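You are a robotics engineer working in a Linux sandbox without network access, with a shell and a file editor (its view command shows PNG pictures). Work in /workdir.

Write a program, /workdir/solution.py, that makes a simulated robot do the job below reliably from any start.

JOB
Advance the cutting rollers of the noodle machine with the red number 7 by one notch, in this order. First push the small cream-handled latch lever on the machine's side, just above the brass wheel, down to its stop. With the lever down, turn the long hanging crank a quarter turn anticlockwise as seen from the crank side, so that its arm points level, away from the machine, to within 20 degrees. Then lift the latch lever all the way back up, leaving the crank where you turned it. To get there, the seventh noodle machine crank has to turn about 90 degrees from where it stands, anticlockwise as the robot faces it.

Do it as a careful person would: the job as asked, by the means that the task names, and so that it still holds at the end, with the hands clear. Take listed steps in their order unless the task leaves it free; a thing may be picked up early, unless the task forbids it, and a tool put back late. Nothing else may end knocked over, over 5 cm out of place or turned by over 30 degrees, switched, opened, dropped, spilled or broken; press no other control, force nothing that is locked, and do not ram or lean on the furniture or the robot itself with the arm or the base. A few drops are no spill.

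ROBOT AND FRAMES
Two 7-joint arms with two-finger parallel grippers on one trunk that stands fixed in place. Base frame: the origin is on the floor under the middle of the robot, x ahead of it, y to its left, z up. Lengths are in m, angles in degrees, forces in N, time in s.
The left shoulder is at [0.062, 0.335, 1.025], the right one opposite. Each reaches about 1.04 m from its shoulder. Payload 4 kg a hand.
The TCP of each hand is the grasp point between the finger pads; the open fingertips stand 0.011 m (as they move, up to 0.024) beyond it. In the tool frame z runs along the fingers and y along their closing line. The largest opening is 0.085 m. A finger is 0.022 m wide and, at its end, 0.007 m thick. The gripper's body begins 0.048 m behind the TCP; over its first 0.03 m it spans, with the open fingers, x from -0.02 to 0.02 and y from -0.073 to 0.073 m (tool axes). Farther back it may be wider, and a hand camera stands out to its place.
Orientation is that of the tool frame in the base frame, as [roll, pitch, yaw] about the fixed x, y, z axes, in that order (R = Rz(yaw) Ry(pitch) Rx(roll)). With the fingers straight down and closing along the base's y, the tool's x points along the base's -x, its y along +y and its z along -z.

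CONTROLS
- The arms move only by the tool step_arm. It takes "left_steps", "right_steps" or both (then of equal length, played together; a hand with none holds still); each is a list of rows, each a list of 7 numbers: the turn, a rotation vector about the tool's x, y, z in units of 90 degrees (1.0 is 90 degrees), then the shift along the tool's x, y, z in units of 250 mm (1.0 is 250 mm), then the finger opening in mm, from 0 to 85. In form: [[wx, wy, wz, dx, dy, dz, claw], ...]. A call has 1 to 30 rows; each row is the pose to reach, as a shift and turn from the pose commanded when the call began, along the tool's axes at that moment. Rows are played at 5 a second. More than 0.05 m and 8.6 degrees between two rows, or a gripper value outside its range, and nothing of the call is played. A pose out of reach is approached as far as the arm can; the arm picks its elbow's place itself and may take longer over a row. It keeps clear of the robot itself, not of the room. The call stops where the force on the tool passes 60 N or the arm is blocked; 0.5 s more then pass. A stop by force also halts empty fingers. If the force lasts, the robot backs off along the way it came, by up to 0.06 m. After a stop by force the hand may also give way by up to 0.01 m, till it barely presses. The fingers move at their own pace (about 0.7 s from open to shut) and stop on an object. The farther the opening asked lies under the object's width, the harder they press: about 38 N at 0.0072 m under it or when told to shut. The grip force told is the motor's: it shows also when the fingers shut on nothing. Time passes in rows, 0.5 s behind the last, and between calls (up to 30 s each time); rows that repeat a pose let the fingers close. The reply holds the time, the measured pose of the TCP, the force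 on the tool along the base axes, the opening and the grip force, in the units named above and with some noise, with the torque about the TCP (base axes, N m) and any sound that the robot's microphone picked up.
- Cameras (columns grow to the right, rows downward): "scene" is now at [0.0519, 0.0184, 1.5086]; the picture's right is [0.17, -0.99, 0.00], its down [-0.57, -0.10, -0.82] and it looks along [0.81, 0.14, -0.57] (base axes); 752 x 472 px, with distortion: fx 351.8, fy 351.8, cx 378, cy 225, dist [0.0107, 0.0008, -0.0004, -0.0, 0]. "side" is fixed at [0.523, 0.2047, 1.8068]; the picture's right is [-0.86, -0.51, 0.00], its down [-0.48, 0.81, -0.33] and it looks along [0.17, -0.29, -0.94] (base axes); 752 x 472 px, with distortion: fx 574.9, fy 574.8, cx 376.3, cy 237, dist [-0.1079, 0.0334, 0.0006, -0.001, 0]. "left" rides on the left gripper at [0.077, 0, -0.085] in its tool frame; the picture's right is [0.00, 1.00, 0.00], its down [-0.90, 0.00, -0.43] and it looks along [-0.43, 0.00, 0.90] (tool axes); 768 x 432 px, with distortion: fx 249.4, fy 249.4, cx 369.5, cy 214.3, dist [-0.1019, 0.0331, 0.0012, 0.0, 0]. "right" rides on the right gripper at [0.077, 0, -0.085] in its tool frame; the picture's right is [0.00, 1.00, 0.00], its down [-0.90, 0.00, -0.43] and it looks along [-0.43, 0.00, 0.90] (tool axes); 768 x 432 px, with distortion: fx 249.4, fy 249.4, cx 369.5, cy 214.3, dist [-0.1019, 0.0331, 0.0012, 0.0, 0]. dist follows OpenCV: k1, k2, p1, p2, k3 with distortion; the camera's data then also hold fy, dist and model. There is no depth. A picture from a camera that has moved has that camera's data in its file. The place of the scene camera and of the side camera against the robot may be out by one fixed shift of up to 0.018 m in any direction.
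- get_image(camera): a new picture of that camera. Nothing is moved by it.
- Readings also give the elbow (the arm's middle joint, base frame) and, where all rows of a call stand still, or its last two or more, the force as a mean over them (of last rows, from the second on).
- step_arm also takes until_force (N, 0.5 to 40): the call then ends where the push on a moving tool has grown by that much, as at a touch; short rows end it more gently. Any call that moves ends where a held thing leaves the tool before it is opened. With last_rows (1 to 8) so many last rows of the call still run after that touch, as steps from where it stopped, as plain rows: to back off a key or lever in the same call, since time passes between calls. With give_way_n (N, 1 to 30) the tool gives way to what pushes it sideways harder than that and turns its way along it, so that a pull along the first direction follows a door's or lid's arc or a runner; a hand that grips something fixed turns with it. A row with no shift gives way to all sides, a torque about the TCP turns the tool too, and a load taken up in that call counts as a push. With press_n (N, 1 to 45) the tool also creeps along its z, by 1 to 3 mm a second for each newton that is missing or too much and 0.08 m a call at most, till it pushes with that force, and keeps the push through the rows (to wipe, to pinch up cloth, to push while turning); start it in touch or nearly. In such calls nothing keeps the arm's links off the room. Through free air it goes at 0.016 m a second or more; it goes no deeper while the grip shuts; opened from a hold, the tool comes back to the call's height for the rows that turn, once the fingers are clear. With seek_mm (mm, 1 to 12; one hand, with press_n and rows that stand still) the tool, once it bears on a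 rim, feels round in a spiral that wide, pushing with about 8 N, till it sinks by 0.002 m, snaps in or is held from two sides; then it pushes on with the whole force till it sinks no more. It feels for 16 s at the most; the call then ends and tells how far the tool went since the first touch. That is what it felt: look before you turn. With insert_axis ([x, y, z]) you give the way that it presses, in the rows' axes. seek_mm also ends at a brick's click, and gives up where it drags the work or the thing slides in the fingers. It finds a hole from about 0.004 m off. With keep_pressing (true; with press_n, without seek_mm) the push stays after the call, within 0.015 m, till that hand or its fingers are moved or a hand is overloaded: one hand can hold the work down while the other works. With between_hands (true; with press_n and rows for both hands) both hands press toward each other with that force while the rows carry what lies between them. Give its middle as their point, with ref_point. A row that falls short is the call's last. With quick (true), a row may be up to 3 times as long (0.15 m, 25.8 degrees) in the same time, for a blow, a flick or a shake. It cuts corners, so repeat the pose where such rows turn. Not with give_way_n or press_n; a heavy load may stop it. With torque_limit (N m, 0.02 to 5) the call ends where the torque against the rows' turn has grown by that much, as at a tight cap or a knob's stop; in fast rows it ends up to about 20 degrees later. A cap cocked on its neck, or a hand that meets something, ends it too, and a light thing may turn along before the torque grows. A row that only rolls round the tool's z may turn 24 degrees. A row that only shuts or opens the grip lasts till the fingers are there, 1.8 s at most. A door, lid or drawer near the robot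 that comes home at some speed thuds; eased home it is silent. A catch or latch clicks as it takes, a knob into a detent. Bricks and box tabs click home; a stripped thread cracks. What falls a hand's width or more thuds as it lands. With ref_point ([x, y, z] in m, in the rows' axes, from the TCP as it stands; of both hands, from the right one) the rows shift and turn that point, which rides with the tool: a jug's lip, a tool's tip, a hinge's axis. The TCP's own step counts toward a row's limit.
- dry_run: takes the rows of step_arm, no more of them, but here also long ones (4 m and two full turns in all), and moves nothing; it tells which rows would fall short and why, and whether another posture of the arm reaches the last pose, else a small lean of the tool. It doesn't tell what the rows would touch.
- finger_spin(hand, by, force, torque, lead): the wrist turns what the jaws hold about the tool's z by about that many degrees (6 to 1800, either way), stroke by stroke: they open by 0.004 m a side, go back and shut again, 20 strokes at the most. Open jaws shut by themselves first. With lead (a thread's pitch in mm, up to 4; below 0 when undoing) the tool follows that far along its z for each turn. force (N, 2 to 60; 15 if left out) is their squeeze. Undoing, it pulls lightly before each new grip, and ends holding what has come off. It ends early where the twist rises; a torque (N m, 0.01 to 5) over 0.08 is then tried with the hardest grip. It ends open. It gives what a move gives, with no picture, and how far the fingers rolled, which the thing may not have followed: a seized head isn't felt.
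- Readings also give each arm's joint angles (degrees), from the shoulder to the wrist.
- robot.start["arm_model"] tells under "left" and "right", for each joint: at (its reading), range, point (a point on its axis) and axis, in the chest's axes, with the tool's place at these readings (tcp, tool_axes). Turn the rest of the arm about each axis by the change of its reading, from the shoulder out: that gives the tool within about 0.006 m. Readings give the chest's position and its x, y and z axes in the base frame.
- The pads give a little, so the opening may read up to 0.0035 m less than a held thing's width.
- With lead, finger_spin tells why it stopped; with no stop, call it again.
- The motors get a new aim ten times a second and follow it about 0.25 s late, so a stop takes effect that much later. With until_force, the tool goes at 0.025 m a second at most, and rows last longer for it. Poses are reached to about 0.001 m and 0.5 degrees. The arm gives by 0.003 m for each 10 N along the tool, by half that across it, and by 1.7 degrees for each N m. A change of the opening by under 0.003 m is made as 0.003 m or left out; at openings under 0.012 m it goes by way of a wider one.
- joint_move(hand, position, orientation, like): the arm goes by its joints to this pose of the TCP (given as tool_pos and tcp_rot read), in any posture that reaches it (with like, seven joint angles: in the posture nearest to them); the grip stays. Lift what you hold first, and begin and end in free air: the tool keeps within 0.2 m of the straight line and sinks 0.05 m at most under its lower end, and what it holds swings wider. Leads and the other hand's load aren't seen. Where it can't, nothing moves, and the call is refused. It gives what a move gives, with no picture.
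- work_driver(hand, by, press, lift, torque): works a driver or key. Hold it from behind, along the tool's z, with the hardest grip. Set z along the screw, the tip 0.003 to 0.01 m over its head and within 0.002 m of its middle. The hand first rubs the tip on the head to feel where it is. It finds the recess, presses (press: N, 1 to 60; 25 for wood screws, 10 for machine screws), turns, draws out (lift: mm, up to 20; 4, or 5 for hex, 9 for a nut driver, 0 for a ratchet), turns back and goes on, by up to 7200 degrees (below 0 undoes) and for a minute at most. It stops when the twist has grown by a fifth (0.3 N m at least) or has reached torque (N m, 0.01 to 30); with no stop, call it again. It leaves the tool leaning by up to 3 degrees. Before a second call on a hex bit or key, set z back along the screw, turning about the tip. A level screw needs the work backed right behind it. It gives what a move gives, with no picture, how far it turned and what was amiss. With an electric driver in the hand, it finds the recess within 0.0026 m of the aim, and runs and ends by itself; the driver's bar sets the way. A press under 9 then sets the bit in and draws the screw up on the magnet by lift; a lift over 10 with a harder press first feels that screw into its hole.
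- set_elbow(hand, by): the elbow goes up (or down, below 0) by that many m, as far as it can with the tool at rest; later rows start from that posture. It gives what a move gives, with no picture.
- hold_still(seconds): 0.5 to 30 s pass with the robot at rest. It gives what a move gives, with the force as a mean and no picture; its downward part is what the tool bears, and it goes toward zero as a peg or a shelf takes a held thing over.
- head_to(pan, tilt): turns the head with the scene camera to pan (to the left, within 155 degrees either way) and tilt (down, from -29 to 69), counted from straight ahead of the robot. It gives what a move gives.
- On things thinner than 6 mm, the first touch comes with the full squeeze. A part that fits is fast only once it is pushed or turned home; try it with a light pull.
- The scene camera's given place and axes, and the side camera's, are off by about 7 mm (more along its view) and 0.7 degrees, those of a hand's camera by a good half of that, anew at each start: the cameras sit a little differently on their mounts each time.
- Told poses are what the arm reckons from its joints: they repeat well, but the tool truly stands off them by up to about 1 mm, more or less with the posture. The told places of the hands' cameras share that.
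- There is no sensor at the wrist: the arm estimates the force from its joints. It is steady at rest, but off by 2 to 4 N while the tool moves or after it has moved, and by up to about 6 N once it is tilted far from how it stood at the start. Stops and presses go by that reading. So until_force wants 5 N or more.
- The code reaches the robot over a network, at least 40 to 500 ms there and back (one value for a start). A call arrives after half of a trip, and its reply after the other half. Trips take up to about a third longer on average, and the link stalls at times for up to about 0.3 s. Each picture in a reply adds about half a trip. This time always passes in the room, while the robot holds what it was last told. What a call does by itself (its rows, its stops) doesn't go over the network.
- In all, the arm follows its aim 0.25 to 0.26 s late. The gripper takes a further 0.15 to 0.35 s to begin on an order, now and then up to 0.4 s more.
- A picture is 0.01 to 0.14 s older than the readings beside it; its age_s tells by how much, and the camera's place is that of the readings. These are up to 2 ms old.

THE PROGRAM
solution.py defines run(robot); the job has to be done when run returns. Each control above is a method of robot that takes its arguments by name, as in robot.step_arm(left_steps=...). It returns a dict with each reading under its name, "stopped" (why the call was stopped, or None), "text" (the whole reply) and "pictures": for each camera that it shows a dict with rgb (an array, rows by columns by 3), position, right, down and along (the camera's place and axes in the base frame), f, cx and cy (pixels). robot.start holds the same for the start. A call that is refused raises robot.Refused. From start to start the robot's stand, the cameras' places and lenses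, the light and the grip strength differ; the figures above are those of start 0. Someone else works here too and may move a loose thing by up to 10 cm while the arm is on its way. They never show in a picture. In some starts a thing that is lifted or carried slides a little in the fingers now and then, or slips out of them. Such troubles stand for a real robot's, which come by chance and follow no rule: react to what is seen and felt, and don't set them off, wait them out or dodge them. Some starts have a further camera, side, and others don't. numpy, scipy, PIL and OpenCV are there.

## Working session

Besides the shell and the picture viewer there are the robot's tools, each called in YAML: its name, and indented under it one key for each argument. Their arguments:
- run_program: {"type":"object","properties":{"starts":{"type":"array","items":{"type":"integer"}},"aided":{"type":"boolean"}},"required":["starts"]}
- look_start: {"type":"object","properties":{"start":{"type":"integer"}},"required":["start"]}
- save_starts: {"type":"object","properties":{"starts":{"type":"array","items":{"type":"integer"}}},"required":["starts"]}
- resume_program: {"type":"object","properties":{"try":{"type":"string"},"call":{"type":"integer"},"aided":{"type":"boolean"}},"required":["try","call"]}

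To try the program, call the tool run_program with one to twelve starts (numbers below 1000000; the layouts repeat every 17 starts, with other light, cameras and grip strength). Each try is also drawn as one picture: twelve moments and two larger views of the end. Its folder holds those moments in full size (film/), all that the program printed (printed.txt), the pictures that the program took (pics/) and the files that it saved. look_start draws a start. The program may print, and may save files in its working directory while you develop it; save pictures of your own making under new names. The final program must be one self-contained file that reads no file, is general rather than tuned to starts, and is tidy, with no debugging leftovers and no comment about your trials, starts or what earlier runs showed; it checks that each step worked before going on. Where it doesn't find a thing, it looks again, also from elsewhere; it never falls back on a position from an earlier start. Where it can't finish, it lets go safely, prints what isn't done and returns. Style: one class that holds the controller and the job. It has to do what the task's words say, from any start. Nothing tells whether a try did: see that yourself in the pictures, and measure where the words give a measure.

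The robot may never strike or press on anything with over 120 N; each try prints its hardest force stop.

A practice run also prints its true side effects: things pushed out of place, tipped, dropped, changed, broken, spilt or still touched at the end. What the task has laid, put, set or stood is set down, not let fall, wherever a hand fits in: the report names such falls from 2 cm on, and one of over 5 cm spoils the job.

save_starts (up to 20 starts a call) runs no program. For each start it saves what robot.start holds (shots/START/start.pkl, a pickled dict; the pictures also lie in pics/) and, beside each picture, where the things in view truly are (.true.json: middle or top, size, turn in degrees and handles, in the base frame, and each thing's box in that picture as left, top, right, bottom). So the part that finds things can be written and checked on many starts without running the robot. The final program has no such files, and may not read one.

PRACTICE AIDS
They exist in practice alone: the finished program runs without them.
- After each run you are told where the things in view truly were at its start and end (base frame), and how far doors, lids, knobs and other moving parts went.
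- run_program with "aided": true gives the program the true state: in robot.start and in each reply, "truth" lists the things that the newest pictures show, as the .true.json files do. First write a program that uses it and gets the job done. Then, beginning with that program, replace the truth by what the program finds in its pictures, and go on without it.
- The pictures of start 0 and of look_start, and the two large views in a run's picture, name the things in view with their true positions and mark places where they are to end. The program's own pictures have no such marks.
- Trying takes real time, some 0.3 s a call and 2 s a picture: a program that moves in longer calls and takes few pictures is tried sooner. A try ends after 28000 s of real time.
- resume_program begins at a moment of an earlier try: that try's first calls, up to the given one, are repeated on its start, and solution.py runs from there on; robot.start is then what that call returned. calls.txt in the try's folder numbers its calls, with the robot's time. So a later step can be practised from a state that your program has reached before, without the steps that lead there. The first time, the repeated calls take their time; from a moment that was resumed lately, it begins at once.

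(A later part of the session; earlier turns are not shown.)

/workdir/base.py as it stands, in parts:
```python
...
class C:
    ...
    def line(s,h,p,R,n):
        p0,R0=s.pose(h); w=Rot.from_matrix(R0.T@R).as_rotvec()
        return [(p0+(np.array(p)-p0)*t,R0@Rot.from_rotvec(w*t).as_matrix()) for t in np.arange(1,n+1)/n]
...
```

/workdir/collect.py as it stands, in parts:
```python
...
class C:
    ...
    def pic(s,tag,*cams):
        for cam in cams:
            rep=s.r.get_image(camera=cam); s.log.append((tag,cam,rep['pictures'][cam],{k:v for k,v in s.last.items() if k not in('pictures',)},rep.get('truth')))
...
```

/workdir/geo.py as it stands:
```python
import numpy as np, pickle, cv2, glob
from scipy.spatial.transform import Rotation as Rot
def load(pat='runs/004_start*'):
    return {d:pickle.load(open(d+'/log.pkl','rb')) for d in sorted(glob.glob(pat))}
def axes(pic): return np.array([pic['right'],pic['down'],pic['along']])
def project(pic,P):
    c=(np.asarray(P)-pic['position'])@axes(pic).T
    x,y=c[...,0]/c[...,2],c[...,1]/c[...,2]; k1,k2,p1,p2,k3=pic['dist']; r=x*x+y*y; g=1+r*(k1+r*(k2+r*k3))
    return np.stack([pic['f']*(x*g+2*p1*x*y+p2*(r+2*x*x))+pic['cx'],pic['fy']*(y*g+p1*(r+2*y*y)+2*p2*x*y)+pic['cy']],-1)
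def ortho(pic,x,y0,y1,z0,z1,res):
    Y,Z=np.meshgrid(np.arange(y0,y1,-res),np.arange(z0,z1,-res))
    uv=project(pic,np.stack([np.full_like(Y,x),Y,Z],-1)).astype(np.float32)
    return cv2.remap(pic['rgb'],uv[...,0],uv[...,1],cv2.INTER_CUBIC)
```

View /workdir/tmp/a.png

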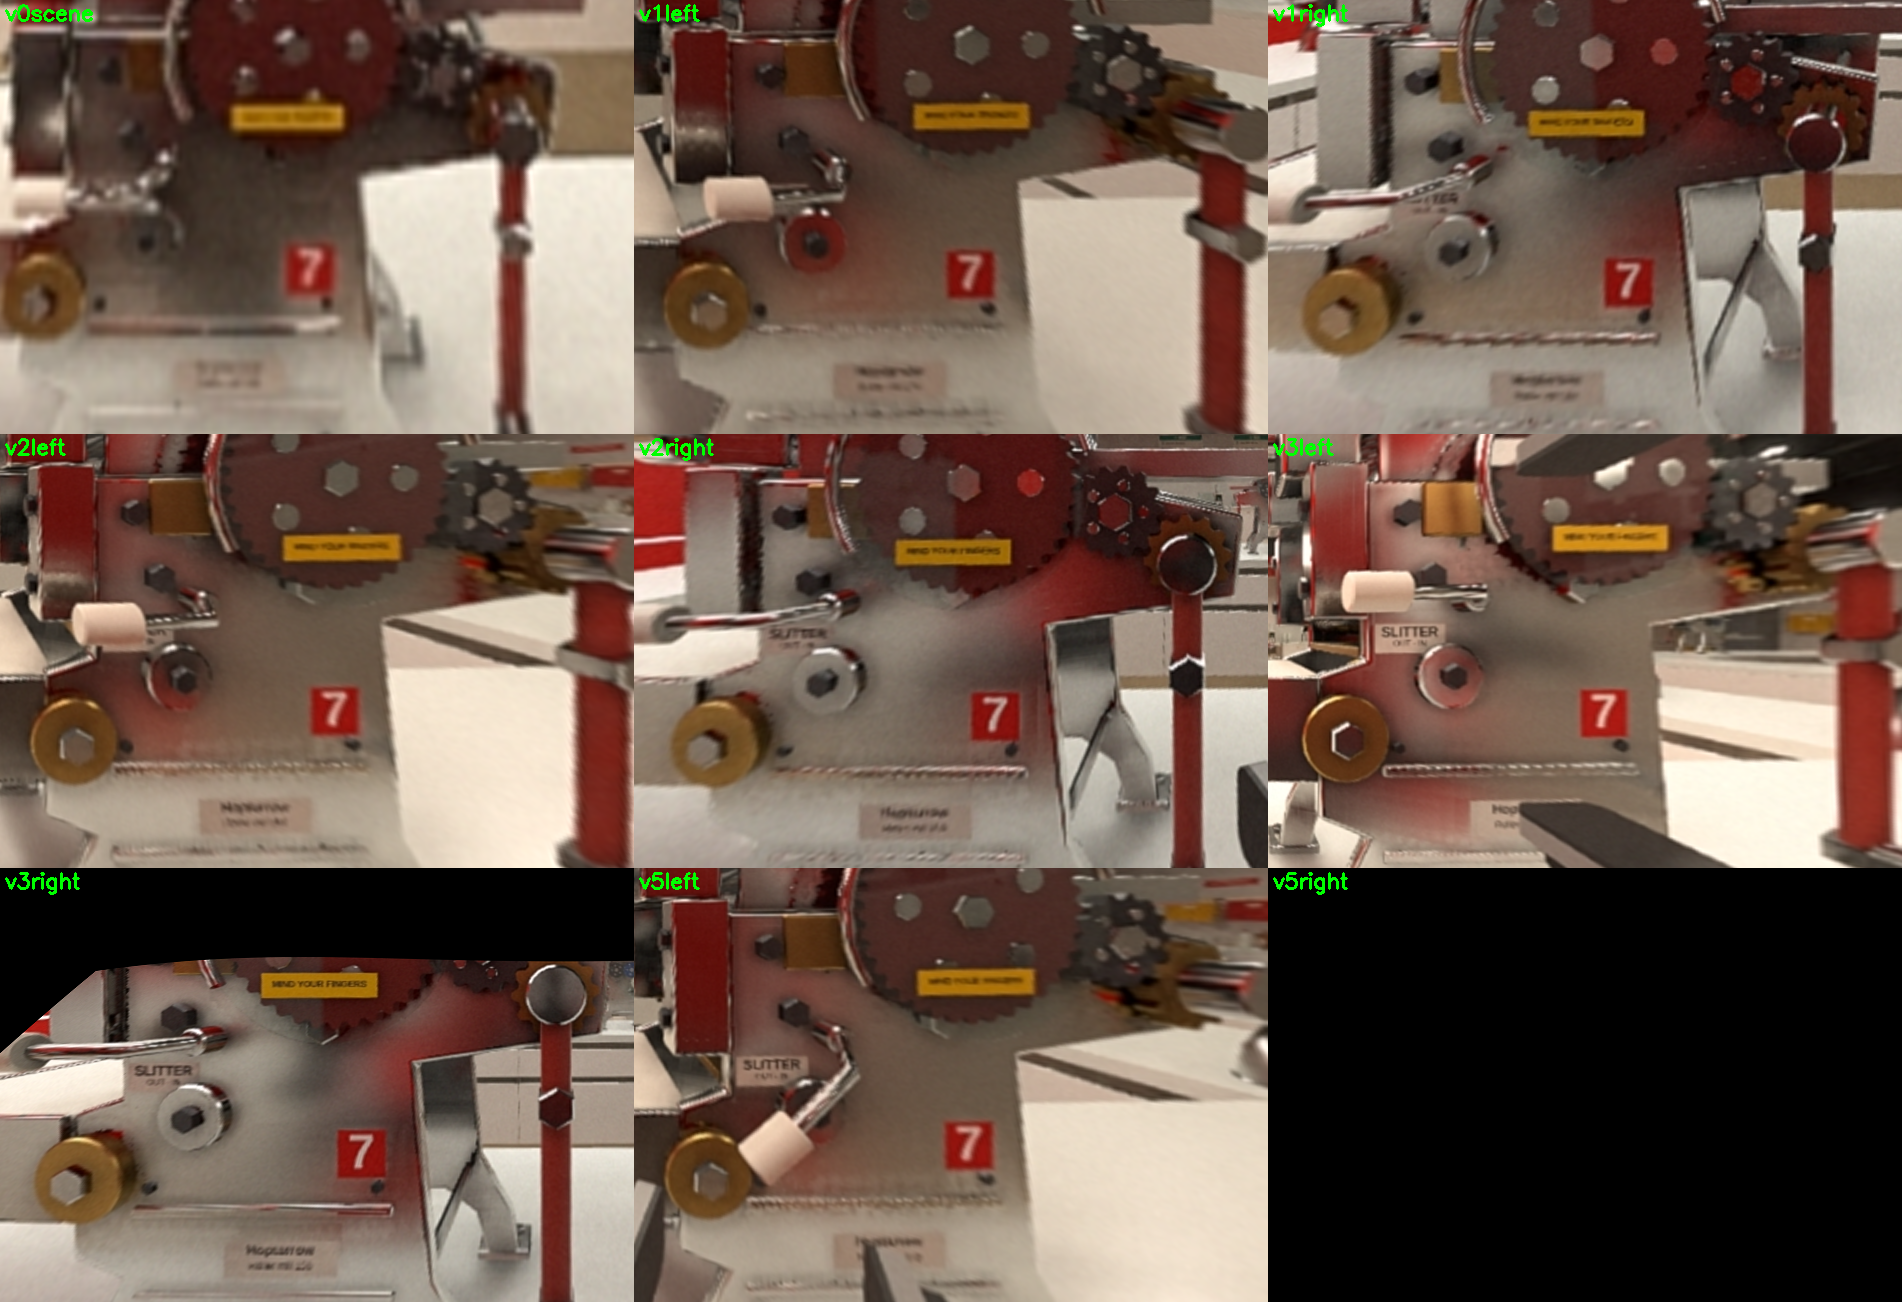

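```bash
cd /workdir; cat > calib.py <<'E'
from geo import *
from scipy.optimize import least_squares
np.set_printoptions(precision=2,suppress=True,linewidth=200)
RES=0.0005
def tint(rgb,kind):
    r,g,b=np.moveaxis(rgb.astype(np.float32)+12,-1,0)
    if kind=='red': return (r-np.maximum(g,b))/(r+g+b)*2
    if kind=='yellow': return (np.minimum(r,1.2*g)-b)/(r+g+b)*3
def stencil(w,h,round_,rim=0.004):
    ny,nz=int((w/2+rim)/RES),int((h/2+rim)/RES)
    Y,Z=np.meshgrid(np.arange(-ny,ny+1)*RES,np.arange(-nz,nz+1)*RES)
    d=np.hypot(Y,Z)-w/2 if round_ else np.maximum(abs(Y)-w/2,abs(Z)-h/2)
    inner=np.clip(0.5-d/RES,0,1)*(d>-rim); outer=np.clip(0.5+d/RES,0,1)*(d<rim)
    return (inner/inner.sum()-outer/outer.sum()).astype(np.float32)
def measure(pic,P,w,h,round_,kind,reach=0.012):
    k=stencil(w,h,round_); n=int(reach/RES); ny,nz=k.shape[1]//2+n,k.shape[0]//2+n
    Y,Z=np.meshgrid(-np.arange(-ny,ny+1)*RES,-np.arange(-nz,nz+1)*RES)
    uv=project(pic,P+np.stack([0*Y,Y,Z],-1)).astype(np.float32)
    im=cv2.remap(pic['rgb'],uv[...,0],uv[...,1],cv2.INTER_LINEAR)
    s=cv2.matchTemplate(tint(im,kind),k,cv2.TM_CCORR)
    i,j=np.unravel_index(s.argmax(),s.shape)
    if not(0<i<2*n and 0<j<2*n): return None,0
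    di=.5*(s[i-1,j]-s[i+1,j])/(s[i-1,j]-2*s[i,j]+s[i+1,j]); dj=.5*(s[i,j-1]-s[i,j+1])/(s[i,j-1]-2*s[i,j]+s[i,j+1])
    return project(pic,P+[0,-(j+dj-n)*RES,-(i+di-n)*RES]),s[i,j]
L={'label':[np.array([-.012,-.04,1.093]),.066,.015,False,'yellow'],'plate':[np.array([0,-.04,.995]),.028,.028,False,'red'],'wheel':[np.array([-.015,.11,.98]),.046,.046,True,'yellow']}
def shifted(pic,e):
    A=axes(pic); q=dict(pic); q['position']=pic['position']+e[:3]@A
    q['right'],q['down'],q['along']=Rot.from_rotvec(e[3:]).as_matrix().T@A
    return q
if __name__=='__main__':
  D=load()
  for it in range(2):
    obs=[]
    for si,(d,(X,log)) in enumerate(D.items()):
        for t,c,pic,*_ in log:
            if c=='scene' or (t,c) in(('v5','right'),): continue
            for li,(n,(P,w,h,ro,kind)) in enumerate(L.items()):
                if t in('v4','v6') and n!='wheel': continue
                uv,s=measure(pic,P+[X,0,0],w,h,ro,kind)
                if s>0.15: obs.append((si*2+(c=='right'),pic,X,li,uv,t,c,s))
    N=len(D)*2
    def f(p):
        Ls=p[:9].reshape(3,3); E=p[9:].reshape(N,6)
        return np.r_[np.concatenate([(project(shifted(o[1],E[o[0]]),Ls[o[3]]+[o[2],0,0])-o[4])/.4 for o in obs]),(E/[.003,.003,.004,.005,.005,.005]).ravel()]
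    r=least_squares(f,np.r_[np.concatenate([v[0] for v in L.values()]),np.zeros(N*6)],x_scale=.001,loss='soft_l1')
    for li,n in enumerate(L):
        L[n][0]=r.x[li*3:li*3+3]
        best=[]
        ob=[o for o in obs if o[3]==li and o[5] in('v2','v3')][::2]
        for w in L[n][1]+np.arange(-3,4)*.001:
            for h in ([w] if n!='label' else L[n][2]+np.arange(-1,2)*.001):
                best.append((np.mean([measure(o[1],L[n][0]+[o[2],0,0],w,h,*L[n][3:])[1] for o in ob]),w,h))
        _,L[n][1],L[n][2]=max(best); print(n,L[n][0]*1000,L[n][1:3])
  E=r.x[9:].reshape(N,6); print(np.c_[E[:,:3]*1000,np.degrees(E[:,3:])])
  res=r.fun[:2*len(obs)].reshape(-1,2)*.4
  for key in sorted({(o[5],o[6],o[3]) for o in obs}):
    m=[i for i,o in enumerate(obs) if (o[5],o[6],o[3])==key]; print(key,len(m),res[m].mean(0),res[m].std(0),np.round([min(obs[i][7] for i in m),max(obs[i][7] for i in m)],2))
  pickle.dump((L,E),open('calib.pkl','wb'))
E
time python3 calib.py
```

```text
label [ -12.22  -35.64 1094.64] [np.float64(0.069), np.float64(0.016)]
plate [  6.93 -50.12 990.  ] [np.float64(0.029), np.float64(0.029)]
wheel [ -3.29 115.54 977.7 ] [np.float64(0.049), np.float64(0.049)]
label [ -12.77  -35.54 1094.89] [np.float64(0.068), np.float64(0.016)]
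plate [  6.9  -50.14 990.26] [np.float64(0.029), np.float64(0.029)]
wheel [ -3.04 115.48 977.68] [np.float64(0.052000000000000005), np.float64(0.052000000000000005)]
[[ 2.62 -1.81 -2.73  0.11  0.3  -0.11]
 [-0.6  -0.85  7.43  0.3   0.16 -0.07]
 [ 0.87 -0.66 -3.75 -0.05 -0.06  0.37]
 [-2.71 -1.88 -4.36  0.08  0.02  0.19]
 [ 1.81  0.   -8.53  0.04  0.01 -0.23]
 [-0.17  3.49 -2.99  0.05 -0.2   0.12]
 [-0.09 -3.43 -0.18 -0.59 -0.66 -0.17]
 [-1.9  -0.53  2.27 -0.53  0.01 -0.48]
 [-1.24  0.19  4.75  0.03  0.15 -0.04]
 [ 3.1  -1.36 -2.05 -0.88 -0.23 -0.04]
 [-0.49  1.04  0.15 -0.09  0.01 -0.24]
 [ 3.19 -1.02 -1.17 -0.46  0.06  0.12]]
('v1', 'left', 0) 6 [ 0.03 -0.01] [0.14 0.17] [0.47 0.55]
('v1', 'left', 1) 6 [-0.02  0.05] [0.12 0.24] [0.47 0.53]
('v1', 'left', 2) 6 [0.02 0.03] [0.08 0.13] [0.19 0.26]
('v1', 'right', 0) 6 [-0.06  0.01] [0.14 0.11] [0.52 0.61]
('v1', 'right', 1) 6 [0.15 0.11] [0.08 0.06] [0.38 0.55]
('v1', 'right', 2) 5 [0.04 0.02] [0.1 0.2] [0.16 0.2 ]
('v2', 'left', 0) 6 [0.04 0.02] [0.29 0.29] [0.52 0.57]
('v2', 'left', 1) 6 [-0.03  0.02] [0.29 0.14] [0.52 0.59]
('v2', 'left', 2) 6 [0.04 0.04] [0.36 0.63] [0.2  0.28]
('v2', 'right', 0) 6 [ 0.07 -0.04] [0.11 0.1 ] [0.57 0.7 ]
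('v2', 'right', 1) 6 [0.02 0.02] [0.09 0.18] [0.46 0.6 ]
('v2', 'right', 2) 6 [ 0.05 -0.09] [0.11 0.25] [0.16 0.22]
('v3', 'left', 0) 6 [ 0.01 -0.06] [0.23 0.62] [0.44 0.5 ]
('v3', 'left', 1) 6 [ 0.15 -0.07] [0.34 0.73] [0.58 0.62]
('v3', 'left', 2) 6 [-0.04  0.02] [0.28 0.28] [0.17 0.26]
('v3', 'right', 0) 6 [0.07 0.07] [0.09 0.1 ] [0.72 0.84]
('v3', 'right', 1) 6 [-0.13 -0.11] [0.14 0.11] [0.58 0.69]
('v3', 'right', 2) 6 [-0.07 -0.06] [0.26 0.07] [0.19 0.27]
('v4', 'left', 2) 6 [ 0.18 -0.05] [0.7  0.26] [0.17 0.28]
('v5', 'left', 0) 6 [-0.08  0.06] [0.22 0.41] [0.52 0.58]
('v5', 'left', 1) 6 [-0.06  0.02] [0.2  0.26] [0.51 0.59]
('v5', 'left', 2) 6 [ 0.02 -0.1 ] [0.4  0.78] [0.21 0.3 ]
('v6', 'left', 2) 6 [-0.05 -0.05] [0.27 0.09] [0.19 0.27]
('v7', 'left', 0) 6 [-0.04 -0.03] [0.17 0.16] [0.47 0.54]
('v7', 'left', 1) 6 [-0.06  0.  ] [0.13 0.2 ] [0.46 0.53]
('v7', 'left', 2) 6 [ 0.02 -0.02] [0.15 0.15] [0.18 0.27]
('v7', 'right', 0) 6 [-0.19 -0.05] [0.14 0.23] [0.52 0.62]
('v7', 'right', 1) 6 [0.05 0.08] [0.11 0.14] [0.38 0.54]
('v7', 'right', 2) 6 [-0.06  0.05] [0.15 0.15] [0.15 0.2 ]
real	0m10.522s
user	0m13.342s
sys	0m0.532s
```

```bash
cd /workdir; cat > c2.py <<'E'
from calib import *
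L,E=pickle.load(open('calib.pkl','rb')); D=load()
for si,(d,(X,log)) in enumerate(D.items()):
    out=[]
    for t,c,pic,*_ in log:
        if c=='left' and t in('v1','v2','v3','v5'):
            q=shifted(pic,E[si*2])
            for n,(P,w,h,ro,kind) in L.items():
                uv,s=measure(q,P+[X,0,0],w,h,ro,kind); out+=list(uv-project(q,P+[X,0,0]))
    print(d,np.round(out,1), pic['f'], log[1][2]['f'],log[1][2]['cx'],log[1][2]['dist'])
ims=[]
for si in (1,3):
  d=list(D)[si]; X,log=D[d]
  for t,c,pic,*_ in log:
    if (t,c) in(('v2','left'),('v3','left'),('v2','right'),('v5','left')):
        q=shifted(pic,E[si*2+(c=='right')])
        im=ortho(q,X-.04,.15,.03,1.10,.98,.00025).copy()
        for y in np.arange(.04,.15,.01): cv2.line(im,(int((.15-y)/.00025),0),(int((.15-y)/.00025),14),(0,255,0))
        cv2.drawMarker(im,(int(.04/.00025),int(.038/.00025)),(0,255,0))
        cv2.putText(im,t+c,(5,40),0,.7,(0,255,0),2); ims.append(im[:480,:480])
m=np.vstack([np.hstack(ims[i*4:i*4+4]) for i in range(2)])
cv2.imwrite('tmp/a.png',m[...,::-1])
E
python3 c2.py
```

```text
runs/004_start1 [-0.   0.1  0.1  0.2 -0.5 -1.5 -0.3 -0.1 -0.1 -0.  -1.4 -2.   0.3  0.1 -0.1  0.1  1.7 -1.3 -0.1 -0.3 -0.  -0.2 -1.5 -2.2] 292.8 249.4 369.5 [-0.1   0.03  0.    0.    0.  ]
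runs/004_start2 [-0.1 -0.4  0.2 -0.5 -0.7 -2.  -0.4  0.3 -0.1  0.2 -1.8 -1.   0.3 -0.6  0.4 -0.9  1.4 -1.5 -0.4  0.4 -0.1  0.4 -2.2 -0.6] 309.8 249.4 369.5 [-0.1   0.03  0.    0.    0.  ]
runs/004_start3 [-0.4  0.1 -0.2 -0.1 -0.3 -1.8  0.4  0.1  0.6  0.  -0.1 -1.4 -0.4 -0.3 -0.4  0.   0.8 -0.6  0.3 -0.   0.5 -0.2 -0.3 -1.6] 313.9 249.4 369.5 [-0.1   0.03  0.    0.    0.  ]
runs/004_start4 [ 0.1  0.1 -0.1  0.3 -0.5 -2.  -0.1 -0.6 -0.3 -0.2 -1.1 -2.6 -0.1  1.3 -0.7  1.5  1.3 -0.8  0.1 -0.8 -0.1 -0.4 -1.3 -2.8] 407.7 249.4 369.5 [-0.1   0.03  0.    0.    0.  ]
runs/004_start5 [-0.1  0.  -0.  -0.1 -0.6 -1.7 -0.1 -0.1  0.1 -0.1 -1.3 -2.1 -0.1  0.1 -0.  -0.   1.5 -1.2  0.   0.3  0.1  0.3 -1.3 -1.6] 328.0 249.4 369.5 [-0.1   0.03  0.    0.    0.  ]
runs/004_start6 [-0.1  0.1  0.1 -0.1 -0.5 -1.8 -0.3  0.3 -0.1  0.  -1.  -1.6 -0.  -0.5 -0.1 -0.4  1.3 -1.3  0.   0.1  0.1 -0.  -1.  -1.6] 303.9 249.4 369.5 [-0.1   0.03  0.    0.    0.  ]
```

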